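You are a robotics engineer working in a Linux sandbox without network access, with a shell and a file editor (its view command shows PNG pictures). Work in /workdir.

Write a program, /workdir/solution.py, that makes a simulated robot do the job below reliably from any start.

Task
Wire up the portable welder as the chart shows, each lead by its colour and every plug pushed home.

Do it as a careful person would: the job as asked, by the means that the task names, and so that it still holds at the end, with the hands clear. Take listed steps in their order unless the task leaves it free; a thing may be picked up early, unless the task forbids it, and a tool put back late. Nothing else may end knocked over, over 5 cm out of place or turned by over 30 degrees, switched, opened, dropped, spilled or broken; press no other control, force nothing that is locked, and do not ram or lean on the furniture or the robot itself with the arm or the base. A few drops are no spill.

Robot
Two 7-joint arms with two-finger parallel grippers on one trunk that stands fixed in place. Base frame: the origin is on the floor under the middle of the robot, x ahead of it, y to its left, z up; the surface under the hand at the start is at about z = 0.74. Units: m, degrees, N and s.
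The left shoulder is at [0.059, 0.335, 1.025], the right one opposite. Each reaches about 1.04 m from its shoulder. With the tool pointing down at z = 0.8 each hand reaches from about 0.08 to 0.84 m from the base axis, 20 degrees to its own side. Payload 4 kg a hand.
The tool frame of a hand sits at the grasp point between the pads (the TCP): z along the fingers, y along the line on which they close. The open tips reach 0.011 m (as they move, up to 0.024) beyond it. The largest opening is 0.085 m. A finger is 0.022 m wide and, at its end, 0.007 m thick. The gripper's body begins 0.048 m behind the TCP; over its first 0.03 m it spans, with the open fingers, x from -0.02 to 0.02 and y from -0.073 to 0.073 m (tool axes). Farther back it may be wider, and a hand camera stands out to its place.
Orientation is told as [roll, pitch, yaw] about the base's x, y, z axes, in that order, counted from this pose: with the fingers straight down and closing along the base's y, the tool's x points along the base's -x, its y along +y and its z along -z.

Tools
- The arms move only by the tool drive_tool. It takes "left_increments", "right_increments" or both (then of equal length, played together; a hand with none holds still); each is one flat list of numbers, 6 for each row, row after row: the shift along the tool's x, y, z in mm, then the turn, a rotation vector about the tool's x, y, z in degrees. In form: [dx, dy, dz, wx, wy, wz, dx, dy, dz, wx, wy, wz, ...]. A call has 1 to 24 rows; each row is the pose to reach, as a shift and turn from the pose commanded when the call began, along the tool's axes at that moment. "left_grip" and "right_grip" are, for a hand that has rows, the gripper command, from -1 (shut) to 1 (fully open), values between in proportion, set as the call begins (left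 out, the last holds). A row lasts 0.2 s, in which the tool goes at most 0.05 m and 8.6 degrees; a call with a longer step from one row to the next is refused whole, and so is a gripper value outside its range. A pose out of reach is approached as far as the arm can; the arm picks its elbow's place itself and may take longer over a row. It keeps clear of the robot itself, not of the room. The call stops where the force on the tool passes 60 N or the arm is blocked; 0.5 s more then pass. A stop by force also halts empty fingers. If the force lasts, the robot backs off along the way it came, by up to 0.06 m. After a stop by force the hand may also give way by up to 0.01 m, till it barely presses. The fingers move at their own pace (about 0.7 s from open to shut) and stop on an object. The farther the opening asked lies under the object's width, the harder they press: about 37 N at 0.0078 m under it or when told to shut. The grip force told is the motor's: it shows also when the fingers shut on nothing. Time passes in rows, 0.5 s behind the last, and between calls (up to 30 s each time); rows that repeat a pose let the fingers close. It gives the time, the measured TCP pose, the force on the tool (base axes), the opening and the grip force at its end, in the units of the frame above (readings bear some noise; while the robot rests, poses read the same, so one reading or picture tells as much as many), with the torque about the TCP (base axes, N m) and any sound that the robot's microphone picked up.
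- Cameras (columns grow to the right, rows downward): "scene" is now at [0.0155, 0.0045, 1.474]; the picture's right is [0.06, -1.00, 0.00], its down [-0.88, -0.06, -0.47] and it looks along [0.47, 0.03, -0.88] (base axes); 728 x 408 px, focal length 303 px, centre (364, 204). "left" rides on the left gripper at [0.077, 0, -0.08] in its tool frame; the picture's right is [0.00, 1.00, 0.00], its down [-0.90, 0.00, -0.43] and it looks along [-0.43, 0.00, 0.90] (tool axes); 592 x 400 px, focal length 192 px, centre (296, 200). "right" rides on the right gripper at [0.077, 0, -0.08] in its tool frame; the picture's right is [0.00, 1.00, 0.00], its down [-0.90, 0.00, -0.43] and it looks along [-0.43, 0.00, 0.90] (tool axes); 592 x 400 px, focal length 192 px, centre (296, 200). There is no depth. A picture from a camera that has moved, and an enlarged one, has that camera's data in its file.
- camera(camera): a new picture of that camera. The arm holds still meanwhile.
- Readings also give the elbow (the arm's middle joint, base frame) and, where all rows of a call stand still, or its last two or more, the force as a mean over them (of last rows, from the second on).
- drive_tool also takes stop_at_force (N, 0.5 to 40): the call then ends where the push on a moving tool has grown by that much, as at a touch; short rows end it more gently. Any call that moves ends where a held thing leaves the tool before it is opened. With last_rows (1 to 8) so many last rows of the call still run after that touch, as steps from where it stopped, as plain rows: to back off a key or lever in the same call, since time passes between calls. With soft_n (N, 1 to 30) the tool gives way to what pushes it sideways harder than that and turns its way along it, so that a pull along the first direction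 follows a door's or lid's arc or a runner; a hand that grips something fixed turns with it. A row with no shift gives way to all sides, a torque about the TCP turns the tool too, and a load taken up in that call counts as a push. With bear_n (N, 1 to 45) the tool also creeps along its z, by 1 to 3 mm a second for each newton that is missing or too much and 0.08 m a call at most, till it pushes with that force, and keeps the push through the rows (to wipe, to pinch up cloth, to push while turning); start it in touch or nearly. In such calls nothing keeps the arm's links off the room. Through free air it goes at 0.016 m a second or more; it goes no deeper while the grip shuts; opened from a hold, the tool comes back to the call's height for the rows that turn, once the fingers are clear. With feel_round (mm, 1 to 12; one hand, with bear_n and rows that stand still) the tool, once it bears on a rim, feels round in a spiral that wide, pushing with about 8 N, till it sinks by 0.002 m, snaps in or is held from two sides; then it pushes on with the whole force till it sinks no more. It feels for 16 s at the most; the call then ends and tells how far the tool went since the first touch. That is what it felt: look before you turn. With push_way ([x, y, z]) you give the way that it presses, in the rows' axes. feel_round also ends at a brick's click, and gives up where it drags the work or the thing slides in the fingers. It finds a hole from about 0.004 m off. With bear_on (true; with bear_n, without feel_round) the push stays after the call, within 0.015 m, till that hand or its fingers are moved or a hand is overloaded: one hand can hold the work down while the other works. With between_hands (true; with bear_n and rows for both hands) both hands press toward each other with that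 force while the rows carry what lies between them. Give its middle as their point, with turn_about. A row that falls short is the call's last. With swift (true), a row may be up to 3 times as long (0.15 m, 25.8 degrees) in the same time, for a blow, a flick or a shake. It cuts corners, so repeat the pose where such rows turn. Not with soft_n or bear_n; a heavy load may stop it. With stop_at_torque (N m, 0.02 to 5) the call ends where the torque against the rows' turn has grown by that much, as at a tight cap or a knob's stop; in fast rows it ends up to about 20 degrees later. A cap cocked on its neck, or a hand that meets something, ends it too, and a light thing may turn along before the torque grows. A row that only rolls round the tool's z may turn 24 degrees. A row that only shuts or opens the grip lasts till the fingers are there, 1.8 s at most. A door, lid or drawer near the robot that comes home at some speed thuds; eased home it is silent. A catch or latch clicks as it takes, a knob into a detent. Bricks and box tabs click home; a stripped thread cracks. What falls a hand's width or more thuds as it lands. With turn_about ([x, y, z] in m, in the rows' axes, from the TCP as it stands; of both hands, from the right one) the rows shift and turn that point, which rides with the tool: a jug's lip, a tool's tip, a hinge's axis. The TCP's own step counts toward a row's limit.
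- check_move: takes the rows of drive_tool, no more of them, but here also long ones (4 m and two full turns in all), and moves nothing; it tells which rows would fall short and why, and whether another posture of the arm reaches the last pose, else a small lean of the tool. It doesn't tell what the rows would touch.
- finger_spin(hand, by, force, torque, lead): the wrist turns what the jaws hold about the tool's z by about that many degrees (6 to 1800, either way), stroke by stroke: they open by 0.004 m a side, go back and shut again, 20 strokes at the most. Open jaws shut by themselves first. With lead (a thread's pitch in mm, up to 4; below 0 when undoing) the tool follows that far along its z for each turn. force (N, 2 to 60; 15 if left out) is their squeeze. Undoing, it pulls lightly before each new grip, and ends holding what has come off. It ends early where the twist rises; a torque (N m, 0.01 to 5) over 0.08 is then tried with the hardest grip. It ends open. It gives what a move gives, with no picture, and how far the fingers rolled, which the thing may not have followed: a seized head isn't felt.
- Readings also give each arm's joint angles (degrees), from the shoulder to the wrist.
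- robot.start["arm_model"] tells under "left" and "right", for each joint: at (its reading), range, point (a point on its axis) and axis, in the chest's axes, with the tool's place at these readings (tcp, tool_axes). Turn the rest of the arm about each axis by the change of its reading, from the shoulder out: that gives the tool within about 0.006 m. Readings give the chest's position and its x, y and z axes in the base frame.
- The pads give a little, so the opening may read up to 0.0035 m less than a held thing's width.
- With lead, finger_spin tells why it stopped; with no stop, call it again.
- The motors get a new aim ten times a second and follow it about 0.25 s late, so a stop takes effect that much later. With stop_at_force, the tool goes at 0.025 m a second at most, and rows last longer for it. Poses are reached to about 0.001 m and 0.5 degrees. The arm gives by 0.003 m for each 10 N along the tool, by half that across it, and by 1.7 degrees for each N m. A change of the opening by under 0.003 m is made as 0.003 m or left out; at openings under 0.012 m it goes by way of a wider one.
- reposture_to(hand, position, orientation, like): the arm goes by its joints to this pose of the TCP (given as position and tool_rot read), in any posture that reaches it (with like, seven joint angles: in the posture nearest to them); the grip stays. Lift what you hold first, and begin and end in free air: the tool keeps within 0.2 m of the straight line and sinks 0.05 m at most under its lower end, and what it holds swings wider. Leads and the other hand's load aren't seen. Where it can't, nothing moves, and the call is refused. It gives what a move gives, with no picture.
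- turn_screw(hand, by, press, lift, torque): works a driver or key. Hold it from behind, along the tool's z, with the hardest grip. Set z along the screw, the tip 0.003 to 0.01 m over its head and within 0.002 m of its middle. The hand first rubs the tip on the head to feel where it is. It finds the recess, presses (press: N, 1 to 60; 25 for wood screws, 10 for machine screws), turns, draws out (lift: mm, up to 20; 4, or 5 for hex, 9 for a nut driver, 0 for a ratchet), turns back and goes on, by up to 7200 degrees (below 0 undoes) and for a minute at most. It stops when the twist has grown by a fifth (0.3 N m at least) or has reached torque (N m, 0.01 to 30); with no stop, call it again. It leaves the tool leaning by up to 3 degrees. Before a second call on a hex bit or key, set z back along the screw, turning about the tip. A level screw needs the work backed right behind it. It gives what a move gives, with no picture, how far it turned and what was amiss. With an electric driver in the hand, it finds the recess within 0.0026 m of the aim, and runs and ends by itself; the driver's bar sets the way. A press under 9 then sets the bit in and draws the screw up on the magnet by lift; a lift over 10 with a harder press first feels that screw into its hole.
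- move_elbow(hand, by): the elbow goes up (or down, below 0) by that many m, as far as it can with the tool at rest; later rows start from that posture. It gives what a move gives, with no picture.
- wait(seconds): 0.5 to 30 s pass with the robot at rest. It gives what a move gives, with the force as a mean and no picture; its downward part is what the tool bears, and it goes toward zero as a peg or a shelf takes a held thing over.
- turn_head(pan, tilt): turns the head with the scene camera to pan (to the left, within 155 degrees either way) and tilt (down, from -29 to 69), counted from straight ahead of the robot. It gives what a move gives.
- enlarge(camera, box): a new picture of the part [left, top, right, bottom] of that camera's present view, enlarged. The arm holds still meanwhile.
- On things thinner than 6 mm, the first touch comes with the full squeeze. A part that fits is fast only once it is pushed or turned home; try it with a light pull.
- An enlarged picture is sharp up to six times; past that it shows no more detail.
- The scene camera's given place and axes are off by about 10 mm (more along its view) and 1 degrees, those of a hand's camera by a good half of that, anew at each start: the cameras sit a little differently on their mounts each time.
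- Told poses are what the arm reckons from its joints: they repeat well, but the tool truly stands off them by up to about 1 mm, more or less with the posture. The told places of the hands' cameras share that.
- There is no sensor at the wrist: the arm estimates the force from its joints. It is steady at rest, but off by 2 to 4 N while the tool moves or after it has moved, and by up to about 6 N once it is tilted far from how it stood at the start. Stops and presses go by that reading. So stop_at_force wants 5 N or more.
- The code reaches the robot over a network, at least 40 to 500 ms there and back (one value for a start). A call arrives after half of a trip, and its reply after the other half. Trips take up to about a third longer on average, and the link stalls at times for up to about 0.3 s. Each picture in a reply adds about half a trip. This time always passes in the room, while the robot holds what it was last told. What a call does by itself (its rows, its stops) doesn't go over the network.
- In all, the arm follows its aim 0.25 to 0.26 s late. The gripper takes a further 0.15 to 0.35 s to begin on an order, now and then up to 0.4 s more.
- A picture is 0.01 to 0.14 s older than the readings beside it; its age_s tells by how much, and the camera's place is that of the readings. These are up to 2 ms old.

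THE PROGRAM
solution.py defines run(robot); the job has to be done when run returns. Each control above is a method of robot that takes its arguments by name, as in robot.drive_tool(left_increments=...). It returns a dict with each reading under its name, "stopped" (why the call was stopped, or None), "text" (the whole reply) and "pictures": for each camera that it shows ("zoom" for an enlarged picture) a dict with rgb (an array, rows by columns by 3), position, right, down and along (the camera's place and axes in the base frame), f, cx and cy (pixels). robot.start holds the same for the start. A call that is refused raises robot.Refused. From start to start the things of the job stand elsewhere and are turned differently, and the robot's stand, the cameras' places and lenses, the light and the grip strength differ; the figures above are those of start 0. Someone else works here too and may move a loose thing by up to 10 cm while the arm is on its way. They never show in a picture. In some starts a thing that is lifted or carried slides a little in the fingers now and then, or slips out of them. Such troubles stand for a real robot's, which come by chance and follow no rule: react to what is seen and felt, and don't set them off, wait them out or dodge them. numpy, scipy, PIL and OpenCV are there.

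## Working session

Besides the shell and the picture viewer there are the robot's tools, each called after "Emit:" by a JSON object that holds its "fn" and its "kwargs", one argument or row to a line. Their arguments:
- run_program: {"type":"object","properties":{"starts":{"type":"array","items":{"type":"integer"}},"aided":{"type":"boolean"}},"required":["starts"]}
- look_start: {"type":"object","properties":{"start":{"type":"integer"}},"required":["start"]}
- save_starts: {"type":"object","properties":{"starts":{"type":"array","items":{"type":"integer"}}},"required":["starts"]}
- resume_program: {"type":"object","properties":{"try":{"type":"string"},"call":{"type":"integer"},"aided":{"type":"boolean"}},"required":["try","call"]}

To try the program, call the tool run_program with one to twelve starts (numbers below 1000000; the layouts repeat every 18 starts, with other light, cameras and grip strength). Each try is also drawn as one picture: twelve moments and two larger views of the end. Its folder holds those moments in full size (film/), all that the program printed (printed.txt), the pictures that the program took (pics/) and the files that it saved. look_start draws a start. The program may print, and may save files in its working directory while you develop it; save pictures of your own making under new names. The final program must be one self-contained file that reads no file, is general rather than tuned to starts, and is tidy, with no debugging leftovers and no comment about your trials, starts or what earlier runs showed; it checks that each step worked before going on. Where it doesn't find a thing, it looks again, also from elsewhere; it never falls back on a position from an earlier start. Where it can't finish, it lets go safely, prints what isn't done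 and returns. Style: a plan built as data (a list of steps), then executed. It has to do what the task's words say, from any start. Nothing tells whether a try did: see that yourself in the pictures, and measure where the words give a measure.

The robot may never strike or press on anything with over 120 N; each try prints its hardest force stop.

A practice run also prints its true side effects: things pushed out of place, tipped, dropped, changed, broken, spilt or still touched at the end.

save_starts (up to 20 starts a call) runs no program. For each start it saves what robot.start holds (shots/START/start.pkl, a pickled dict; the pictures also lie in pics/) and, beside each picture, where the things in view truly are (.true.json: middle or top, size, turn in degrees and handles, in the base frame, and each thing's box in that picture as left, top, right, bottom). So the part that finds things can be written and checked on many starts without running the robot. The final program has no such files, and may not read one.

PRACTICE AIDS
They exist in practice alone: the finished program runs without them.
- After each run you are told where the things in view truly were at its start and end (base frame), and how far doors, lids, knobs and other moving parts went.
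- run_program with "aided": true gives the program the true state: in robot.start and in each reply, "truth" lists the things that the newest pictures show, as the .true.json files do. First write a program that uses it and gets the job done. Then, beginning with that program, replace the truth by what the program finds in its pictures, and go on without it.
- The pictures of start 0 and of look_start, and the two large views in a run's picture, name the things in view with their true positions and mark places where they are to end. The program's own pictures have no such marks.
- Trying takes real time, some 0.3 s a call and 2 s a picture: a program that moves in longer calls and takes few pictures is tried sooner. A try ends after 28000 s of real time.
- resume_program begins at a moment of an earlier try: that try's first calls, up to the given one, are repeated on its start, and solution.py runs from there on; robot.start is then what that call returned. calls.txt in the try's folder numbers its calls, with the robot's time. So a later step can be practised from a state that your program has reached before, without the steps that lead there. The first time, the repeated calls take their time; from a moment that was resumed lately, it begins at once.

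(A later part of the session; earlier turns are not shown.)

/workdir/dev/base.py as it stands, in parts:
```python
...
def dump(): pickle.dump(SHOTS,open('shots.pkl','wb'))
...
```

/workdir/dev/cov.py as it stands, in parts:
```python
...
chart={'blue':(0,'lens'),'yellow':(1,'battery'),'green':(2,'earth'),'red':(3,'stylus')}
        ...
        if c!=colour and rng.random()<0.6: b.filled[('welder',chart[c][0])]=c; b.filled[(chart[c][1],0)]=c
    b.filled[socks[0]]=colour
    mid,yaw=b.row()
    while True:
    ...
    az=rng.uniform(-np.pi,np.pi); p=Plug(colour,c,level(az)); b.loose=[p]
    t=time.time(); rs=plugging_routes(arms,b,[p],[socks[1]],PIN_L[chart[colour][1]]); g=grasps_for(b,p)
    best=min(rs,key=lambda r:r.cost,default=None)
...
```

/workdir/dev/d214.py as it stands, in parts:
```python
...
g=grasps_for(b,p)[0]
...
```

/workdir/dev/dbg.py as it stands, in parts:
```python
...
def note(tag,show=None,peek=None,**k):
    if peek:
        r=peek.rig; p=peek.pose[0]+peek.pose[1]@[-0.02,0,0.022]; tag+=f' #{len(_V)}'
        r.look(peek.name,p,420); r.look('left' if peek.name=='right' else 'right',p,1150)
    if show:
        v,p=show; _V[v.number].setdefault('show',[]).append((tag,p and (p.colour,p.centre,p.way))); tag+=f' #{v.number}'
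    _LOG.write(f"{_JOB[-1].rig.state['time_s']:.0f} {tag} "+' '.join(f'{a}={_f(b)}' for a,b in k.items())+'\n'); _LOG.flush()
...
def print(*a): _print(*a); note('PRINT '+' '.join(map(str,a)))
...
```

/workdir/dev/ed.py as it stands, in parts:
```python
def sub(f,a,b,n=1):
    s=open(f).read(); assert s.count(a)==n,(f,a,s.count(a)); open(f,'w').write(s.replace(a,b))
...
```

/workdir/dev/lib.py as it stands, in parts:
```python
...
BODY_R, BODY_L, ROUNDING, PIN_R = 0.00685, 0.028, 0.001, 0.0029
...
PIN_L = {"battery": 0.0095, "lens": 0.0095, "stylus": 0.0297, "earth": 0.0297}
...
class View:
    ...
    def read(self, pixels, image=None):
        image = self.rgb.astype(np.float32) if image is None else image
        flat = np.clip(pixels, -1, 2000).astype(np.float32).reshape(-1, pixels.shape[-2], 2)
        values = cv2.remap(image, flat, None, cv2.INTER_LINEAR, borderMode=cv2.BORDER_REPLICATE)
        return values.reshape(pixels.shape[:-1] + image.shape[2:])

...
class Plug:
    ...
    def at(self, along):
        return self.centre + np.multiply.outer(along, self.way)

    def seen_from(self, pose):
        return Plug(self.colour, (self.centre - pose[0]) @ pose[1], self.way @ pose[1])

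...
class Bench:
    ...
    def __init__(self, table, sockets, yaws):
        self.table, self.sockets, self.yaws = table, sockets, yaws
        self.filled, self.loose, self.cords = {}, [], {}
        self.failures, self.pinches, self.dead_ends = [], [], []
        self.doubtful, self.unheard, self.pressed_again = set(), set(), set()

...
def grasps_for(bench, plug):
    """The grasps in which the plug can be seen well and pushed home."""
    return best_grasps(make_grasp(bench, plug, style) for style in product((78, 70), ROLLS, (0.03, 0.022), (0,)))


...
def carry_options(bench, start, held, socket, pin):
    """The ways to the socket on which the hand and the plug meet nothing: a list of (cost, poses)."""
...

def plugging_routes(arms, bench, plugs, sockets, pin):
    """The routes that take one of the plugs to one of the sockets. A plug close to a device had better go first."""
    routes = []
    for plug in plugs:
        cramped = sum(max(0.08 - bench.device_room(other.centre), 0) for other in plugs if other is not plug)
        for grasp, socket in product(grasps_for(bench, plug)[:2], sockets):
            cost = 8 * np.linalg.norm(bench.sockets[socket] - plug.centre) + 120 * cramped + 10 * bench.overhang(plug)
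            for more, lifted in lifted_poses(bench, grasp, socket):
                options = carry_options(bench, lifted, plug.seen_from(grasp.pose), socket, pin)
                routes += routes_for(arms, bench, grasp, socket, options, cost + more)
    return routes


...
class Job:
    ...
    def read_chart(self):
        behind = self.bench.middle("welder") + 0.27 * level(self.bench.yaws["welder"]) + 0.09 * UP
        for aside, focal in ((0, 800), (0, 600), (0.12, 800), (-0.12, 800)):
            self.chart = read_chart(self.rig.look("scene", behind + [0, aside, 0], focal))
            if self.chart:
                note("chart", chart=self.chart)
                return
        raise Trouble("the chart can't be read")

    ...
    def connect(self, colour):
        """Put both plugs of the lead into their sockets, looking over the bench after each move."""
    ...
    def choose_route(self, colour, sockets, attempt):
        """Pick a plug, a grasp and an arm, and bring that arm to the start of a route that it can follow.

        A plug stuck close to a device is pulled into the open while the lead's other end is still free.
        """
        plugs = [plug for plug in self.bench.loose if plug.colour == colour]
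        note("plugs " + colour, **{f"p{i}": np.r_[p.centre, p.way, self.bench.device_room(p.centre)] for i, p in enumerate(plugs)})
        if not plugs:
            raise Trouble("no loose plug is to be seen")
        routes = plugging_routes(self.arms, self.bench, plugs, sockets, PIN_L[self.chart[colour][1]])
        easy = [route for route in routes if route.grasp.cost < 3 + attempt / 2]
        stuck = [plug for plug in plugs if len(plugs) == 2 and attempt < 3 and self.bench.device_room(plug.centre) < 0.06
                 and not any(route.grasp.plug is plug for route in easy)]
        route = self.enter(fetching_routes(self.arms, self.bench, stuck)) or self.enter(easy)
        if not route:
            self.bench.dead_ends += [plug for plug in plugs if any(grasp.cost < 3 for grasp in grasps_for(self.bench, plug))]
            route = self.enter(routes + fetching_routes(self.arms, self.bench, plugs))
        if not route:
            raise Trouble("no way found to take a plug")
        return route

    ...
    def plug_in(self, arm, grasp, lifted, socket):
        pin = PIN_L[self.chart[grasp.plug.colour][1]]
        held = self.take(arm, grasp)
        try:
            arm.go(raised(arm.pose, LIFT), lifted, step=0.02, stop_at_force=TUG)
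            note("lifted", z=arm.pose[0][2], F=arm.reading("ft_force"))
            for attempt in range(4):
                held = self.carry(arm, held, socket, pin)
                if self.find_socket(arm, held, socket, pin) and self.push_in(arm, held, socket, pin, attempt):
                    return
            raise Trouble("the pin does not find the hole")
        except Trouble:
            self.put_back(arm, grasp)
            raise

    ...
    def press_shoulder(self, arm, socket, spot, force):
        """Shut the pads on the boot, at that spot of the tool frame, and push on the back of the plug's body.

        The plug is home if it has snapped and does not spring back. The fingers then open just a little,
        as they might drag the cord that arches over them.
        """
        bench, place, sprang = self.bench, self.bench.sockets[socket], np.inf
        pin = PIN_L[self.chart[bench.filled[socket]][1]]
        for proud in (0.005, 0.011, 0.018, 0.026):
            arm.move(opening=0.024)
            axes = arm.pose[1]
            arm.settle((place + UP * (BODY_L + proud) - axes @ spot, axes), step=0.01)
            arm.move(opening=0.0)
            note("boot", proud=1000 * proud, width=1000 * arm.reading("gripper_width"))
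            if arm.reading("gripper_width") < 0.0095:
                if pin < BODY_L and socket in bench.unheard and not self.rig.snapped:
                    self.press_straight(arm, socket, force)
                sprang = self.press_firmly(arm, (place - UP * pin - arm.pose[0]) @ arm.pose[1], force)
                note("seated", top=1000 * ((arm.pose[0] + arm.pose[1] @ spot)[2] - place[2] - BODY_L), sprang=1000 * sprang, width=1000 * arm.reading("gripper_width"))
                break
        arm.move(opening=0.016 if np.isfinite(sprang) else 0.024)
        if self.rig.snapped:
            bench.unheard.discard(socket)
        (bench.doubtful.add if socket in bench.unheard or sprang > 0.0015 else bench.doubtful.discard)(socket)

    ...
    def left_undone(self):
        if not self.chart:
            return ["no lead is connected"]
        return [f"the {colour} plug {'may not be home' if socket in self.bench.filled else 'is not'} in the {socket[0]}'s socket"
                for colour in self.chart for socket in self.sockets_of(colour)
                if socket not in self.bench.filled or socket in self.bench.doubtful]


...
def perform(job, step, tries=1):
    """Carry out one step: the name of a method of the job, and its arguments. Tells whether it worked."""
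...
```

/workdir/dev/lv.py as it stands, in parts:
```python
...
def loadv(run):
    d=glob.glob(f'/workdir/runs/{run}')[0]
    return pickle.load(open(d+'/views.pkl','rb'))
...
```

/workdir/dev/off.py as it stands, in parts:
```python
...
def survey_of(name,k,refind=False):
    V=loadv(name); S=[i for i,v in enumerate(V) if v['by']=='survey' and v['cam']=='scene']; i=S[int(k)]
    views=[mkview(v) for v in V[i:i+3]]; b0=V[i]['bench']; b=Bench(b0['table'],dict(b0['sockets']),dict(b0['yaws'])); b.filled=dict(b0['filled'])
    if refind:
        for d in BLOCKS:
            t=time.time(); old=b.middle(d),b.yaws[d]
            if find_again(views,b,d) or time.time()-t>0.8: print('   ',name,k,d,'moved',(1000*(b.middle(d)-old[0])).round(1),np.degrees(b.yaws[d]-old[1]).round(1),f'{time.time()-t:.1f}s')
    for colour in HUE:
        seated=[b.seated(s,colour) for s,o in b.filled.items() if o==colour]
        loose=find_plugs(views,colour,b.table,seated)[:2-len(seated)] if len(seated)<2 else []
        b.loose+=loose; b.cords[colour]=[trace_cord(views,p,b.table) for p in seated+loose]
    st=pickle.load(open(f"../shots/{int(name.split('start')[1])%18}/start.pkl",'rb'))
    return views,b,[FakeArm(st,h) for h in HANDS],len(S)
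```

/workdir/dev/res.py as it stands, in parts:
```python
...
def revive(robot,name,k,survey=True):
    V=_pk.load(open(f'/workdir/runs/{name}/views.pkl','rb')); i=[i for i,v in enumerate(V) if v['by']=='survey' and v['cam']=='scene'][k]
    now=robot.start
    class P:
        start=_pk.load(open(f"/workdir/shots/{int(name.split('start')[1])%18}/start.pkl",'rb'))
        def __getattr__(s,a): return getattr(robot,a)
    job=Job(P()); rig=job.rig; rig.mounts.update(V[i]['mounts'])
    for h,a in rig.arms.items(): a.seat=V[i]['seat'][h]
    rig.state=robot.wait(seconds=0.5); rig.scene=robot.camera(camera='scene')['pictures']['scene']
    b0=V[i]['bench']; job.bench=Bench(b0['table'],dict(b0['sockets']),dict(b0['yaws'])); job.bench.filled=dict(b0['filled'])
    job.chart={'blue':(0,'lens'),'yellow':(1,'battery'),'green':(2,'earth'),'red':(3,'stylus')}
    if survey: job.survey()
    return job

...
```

View /workdir/v/a.png

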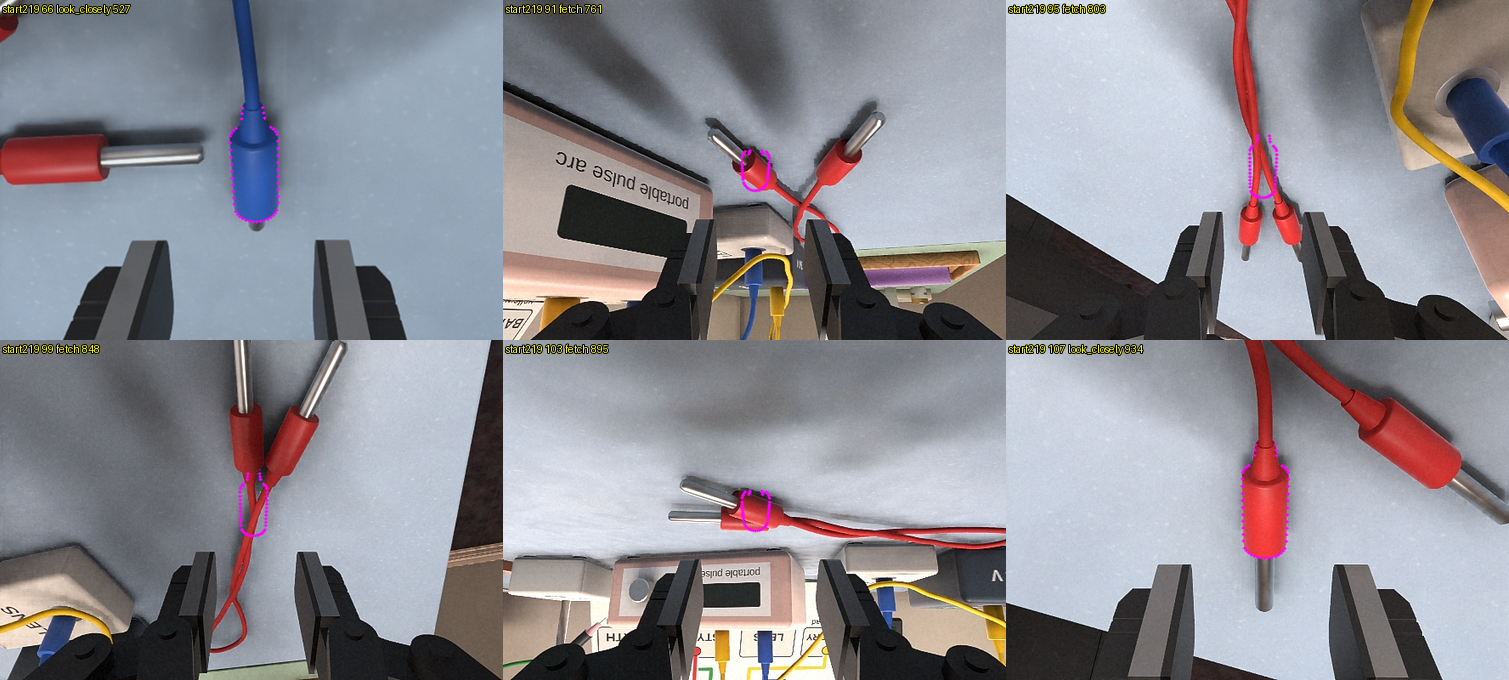

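```bash
cd /workdir/dev; sed -n '/    def room/,/^def find_again/p' p2b.py; cat > d219.py <<'E'
from off import *
V=loadv('069_start219'); S=[i for i,v in enumerate(V) if v['by']=='survey' and v['cam']=='scene']; k=S.index(63)
views,b,arms,n=survey_of('069_start219',k)
for p in b.loose: print(p.colour,p.centre.round(3),p.way.round(2))
p=[p for p in b.loose if p.colour=='blue'][0]
print([(g.style,round(g.cost,2)) for g in grasps_for(b,p)[:6]])
E
python3 d219.py
```

```text
    def room(self, points, but=None):
        """How far the points are from the devices, the chart and the plugs other than but."""
        room = self.device_room(points)
        for plug in [self.seated(*item) for item in self.filled.items()] + [p for p in self.loose if p is not but]:
            along = np.clip((points - plug.centre) @ plug.way, -0.016, 0.016)
            room = np.minimum(room, np.linalg.norm(points - plug.at(along), axis=-1) - BODY_R)
        return room


def standing_plug(views, plug):
    """An upright plug near this one, fitted to the pictures that show it; and how many of them agree with it."""
    near = [view for view in views if resemblance(view, plug.colour, plug.centre[None], plug.way[None])[0] > 0.1]
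    plug, shares = fit_plug(near, plug, spread=(np.eye(3) / 0.003, np.eye(3) / 0.02))
    return plug, np.sum(shares > 0.5)


def signs_of(views, bench, socket, reach):
    """Where, within reach of its known place, the socket or the plug in it shows: rows of a place and its votes."""
    known = bench.sockets[socket]
    if socket in bench.filled:
        colour, grid = bench.filled[socket], plane_grid(known, reach, reach, 0.002)
        votes = sum(view.coloured(grid + UP * height, colour) for view in views for height in (0.007, 0.014, 0.021))
        votes = cv2.GaussianBlur(votes, (0, 0), 2.0)
        peaks = grid[(votes == cv2.dilate(votes, np.ones((11, 11)))) & (votes > 3.5)]
        fits = [standing_plug(views, Plug(colour, peak + UP * BODY_L / 2, -UP)) for peak in peaks]
        signs = [(*plug.centre[:2], known[2], count) for plug, count in fits if abs(plug.at(BODY_L / 2)[2] - known[2]) < 0.004]
    else:
        rings = [ring for view in views for ring in find_sockets(view, known, reach, reach, 10)]
        signs = [(*ring, np.sum(np.linalg.norm(rings - ring, axis=1) < 0.003)) for ring in rings]
    others = [place for other, place in bench.sockets.items() if other[0] != socket[0]]
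    signs = np.reshape(signs, (-1, 4))
    return signs[(signs[:, 3] > 0) & (cdist(signs[:, :3], others) > 0.02).all(1)]


def find_again(views, bench, device):
red [ 0.508 -0.023  0.747] [ 0.05 -1.   -0.  ]
red [ 0.465 -0.018  0.747] [-0.46 -0.89 -0.  ]
blue [ 0.431 -0.066  0.748] [-0.86  0.5  -0.05]
[((78, 0, 0.03, 0), np.float64(0.03)), ((70, 0, 0.03, 0), np.float64(0.32)), ((78, 0, 0.022, 0), np.float64(0.48)), ((70, 0, 0.022, 0), np.float64(0.8)), ((78, 8, 0.03, 0), np.float64(0.84)), ((78, -8, 0.022, 0), np.float64(1.04))]
```

```bash
cd /workdir/dev; grep -n "PIN_L\[" p*.py | grep -v proud; cat > e5.py <<'E'
from ed import *
sub('p2b.py','''        self.filled, self.loose, self.cords = {}, [], {}
''','''        self.filled, self.loose, self.cords, self.pins = {}, [], {}, {}
''')
sub('p2b.py','''            along = np.clip((points - plug.centre) @ plug.way, -0.016, 0.016)
            room = np.minimum(room, np.linalg.norm(points - plug.at(along), axis=-1) - BODY_R)
''','''            for reach, radius in ((0.016, BODY_R), (BODY_L / 2 + self.pins[plug.colour] - PIN_R, PIN_R)):
                along = np.clip((points - plug.centre) @ plug.way, -0.016, reach)
                room = np.minimum(room, np.linalg.norm(points - plug.at(along), axis=-1) - radius)
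''')
sub('p5.py','''                note("chart", chart=self.chart)
''','''                note("chart", chart=self.chart)
                self.bench.pins = {colour: PIN_L[device] for colour, (_, device) in self.chart.items()}
''')
sub('p5.py','PIN_L[self.chart[colour][1]])','self.bench.pins[colour])')
sub('p5.py','pin = PIN_L[self.chart[grasp.plug.colour][1]]','pin = self.bench.pins[grasp.plug.colour]')
sub('p5.py','pin = PIN_L[self.chart[bench.filled[socket]][1]]','pin = bench.pins[bench.filled[socket]]')
sub('p5.py','routes = plugging_routes(self.arms, self.bench, plugs, sockets, self.bench.pins[colour])','routes = plugging_routes(self.arms, self.bench, plugs, sockets)')
sub('p4.py','def plugging_routes(arms, bench, plugs, sockets, pin):','def plugging_routes(arms, bench, plugs, sockets):')
sub('p4.py','options = carry_options(bench, lifted, plug.seen_from(grasp.pose), socket, pin)','options = carry_options(bench, lifted, plug.seen_from(grasp.pose), socket, bench.pins[plug.colour])')
sub('off.py',"b.filled=dict(b0['filled'])","b.filled=dict(b0['filled']); b.pins=dict(red=.0297,green=.0297,blue=.0095,yellow=.0095)")
s=open('res.py').read().replace("job.bench.filled=dict(b0['filled'])","job.bench.filled=dict(b0['filled']); job.bench.pins=dict(red=.0297,green=.0297,blue=.0095,yellow=.0095)"); open('res.py','w').write(s)
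sub('cov.py',"[socks[1]],PIN_L[chart[colour][1]])","[socks[1]])")
sub('cov.py',"    b.filled[socks[0]]=colour\n","    b.filled[socks[0]]=colour; b.pins=dict(red=.0297,green=.0297,blue=.0095,yellow=.0095)\n")
E
python3 e5.py; sh mk.sh; python3 d219.py | tail -1; cat > x14.py <<'E'
def run(robot):
    try:
        job=revive(robot,'069_start214',5)
        job.connect('blue')
        for s in list(job.bench.filled): perform(job,('make_fast',s))
        print(job.left_undone())
    finally: _pk.dump(_V,open('views.pkl','wb'))
E
cat lib.py dbg.py res.py x14.py > ../solution.py; awk '$0 ~ /47[0-9]\.[0-9]/' ../runs/069_start214/calls.txt | head -12
```

```text
p5.py:192:        routes = plugging_routes(self.arms, self.bench, plugs, sockets, PIN_L[self.chart[colour][1]])
p5.py:250:        pin = PIN_L[self.chart[grasp.plug.colour][1]]
p5.py:451:        pin = PIN_L[self.chart[bench.filled[socket]][1]]
[((78, 16, 0.022, 0), np.float64(3.64))]
232 474.4 s reposture_to
233 476.7 s drive_tool
234 477.0 s enlarge
235 477.3 s enlarge
236 477.7 s enlarge
```

Emit:
{"fn": "resume_program", "kwargs": {
  "try": "069_start214",
  "call": 233
}}

```text
start 214: the program ran to its end; ended at 577 s after 47 calls; force stops 0; side effects: none; picture: runs/070_start214/film.png
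truly, at the start (base frame, m): yellow lead middle [0.395, 0.331, 0.743]; yellow plug middle [0.388, 0.207, 0.747], turned -163.0 degrees; yellow plug middle [0.428, 0.211, 0.747], turned -161.0 degrees; blue lead middle [0.496, -0.192, 0.743]; blue plug middle [0.448, -0.077, 0.747], turned -160.0 degrees; blue plug middle [0.487, -0.068, 0.747], turned -123.0 degrees; red lead middle [0.485, 0.196, 0.743]; red plug middle [0.443, 0.069, 0.747], turned -180.0 degrees; red plug middle [0.482, 0.062, 0.747], turned -22.0 degrees; green lead middle [0.383, -0.201, 0.743]; green plug middle [0.35, -0.071, 0.747], turned -9.0 degrees; green plug middle [0.39, -0.067, 0.747], turned -4.0 degrees; battery pack middle [0.603, 0.331, 0.765], turned -90.0 degrees; lens stand middle [0.584, 0.235, 0.795], turned -89.0 degrees; stylus stand middle [0.593, -0.097, 0.797], turned -92.0 degrees; earth block middle [0.589, -0.204, 0.76], turned -93.0 degrees
truly, at the end (base frame, m): yellow lead middle [0.608, 0.216, 0.873]; yellow plug middle [0.571, 0.087, 0.826], turned 23.0 degrees; yellow plug middle [0.573, 0.33, 0.804], turned 68.0 degrees; blue lead middle [0.609, 0.202, 0.887]; blue plug middle [0.553, 0.234, 0.783], turned -134.0 degrees; blue plug middle [0.563, 0.128, 0.826], turned 177.0 degrees; red lead middle [0.484, 0.197, 0.743]; red plug middle [0.443, 0.069, 0.747], turned -176.0 degrees; red plug middle [0.482, 0.062, 0.747], turned -29.0 degrees; green lead middle [0.625, -0.077, 0.841]; green plug middle [0.559, -0.203, 0.784], turned -158.0 degrees; green plug middle [0.578, 0.046, 0.816], turned -172.0 degrees; pink mailer left front ear middle [0.378, -0.521, 0.741], turned to -0.0 degrees (shut 90.0, open 0.0); pink mailer left outer wall middle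 [0.46, -0.512, 0.741], turned to -0.0 degrees (shut 90.0, open 0.0); pink mailer left wall top middle [0.46, -0.48, 0.741], turned to 0.0 degrees (shut 90.0, open 0.0); pink mailer left inner wall middle [0.46, -0.448, 0.741], turned to 0.0 degrees (shut 90.0, open 0.0)
truly, parts that move: pink mailer left inner wall turns from 90 (shut) to 0 (open) degrees: 0 at the start, 0 to 0 on the way, 0 at the end; pink mailer left wall top turns from 90 (shut) to 0 (open) degrees: 0 at the start, 0 to 0 on the way, 0 at the end; pink mailer left front ear turns from 90 (shut) to 0 (open) degrees: -0 at the start, -0 to -0 on the way, -0 at the end; pink mailer left outer wall turns from 90 (shut) to 0 (open) degrees: -0 at the start, -0 to -0 on the way, -0 at the end
["the red plug is not in the welder's socket", "the red plug is not in the stylus's socket"]
```

```bash
cd /workdir/dev; sh mk.sh; cat mk.sh
```

```text
cd /workdir/dev; cat p1.py p2.py p2c.py p2b.py p3.py p4.py p5.py > lib.py; cat lib.py dbg.py > ../solution.py; python3 -c "import ast;ast.parse(open('../solution.py').read())"
```

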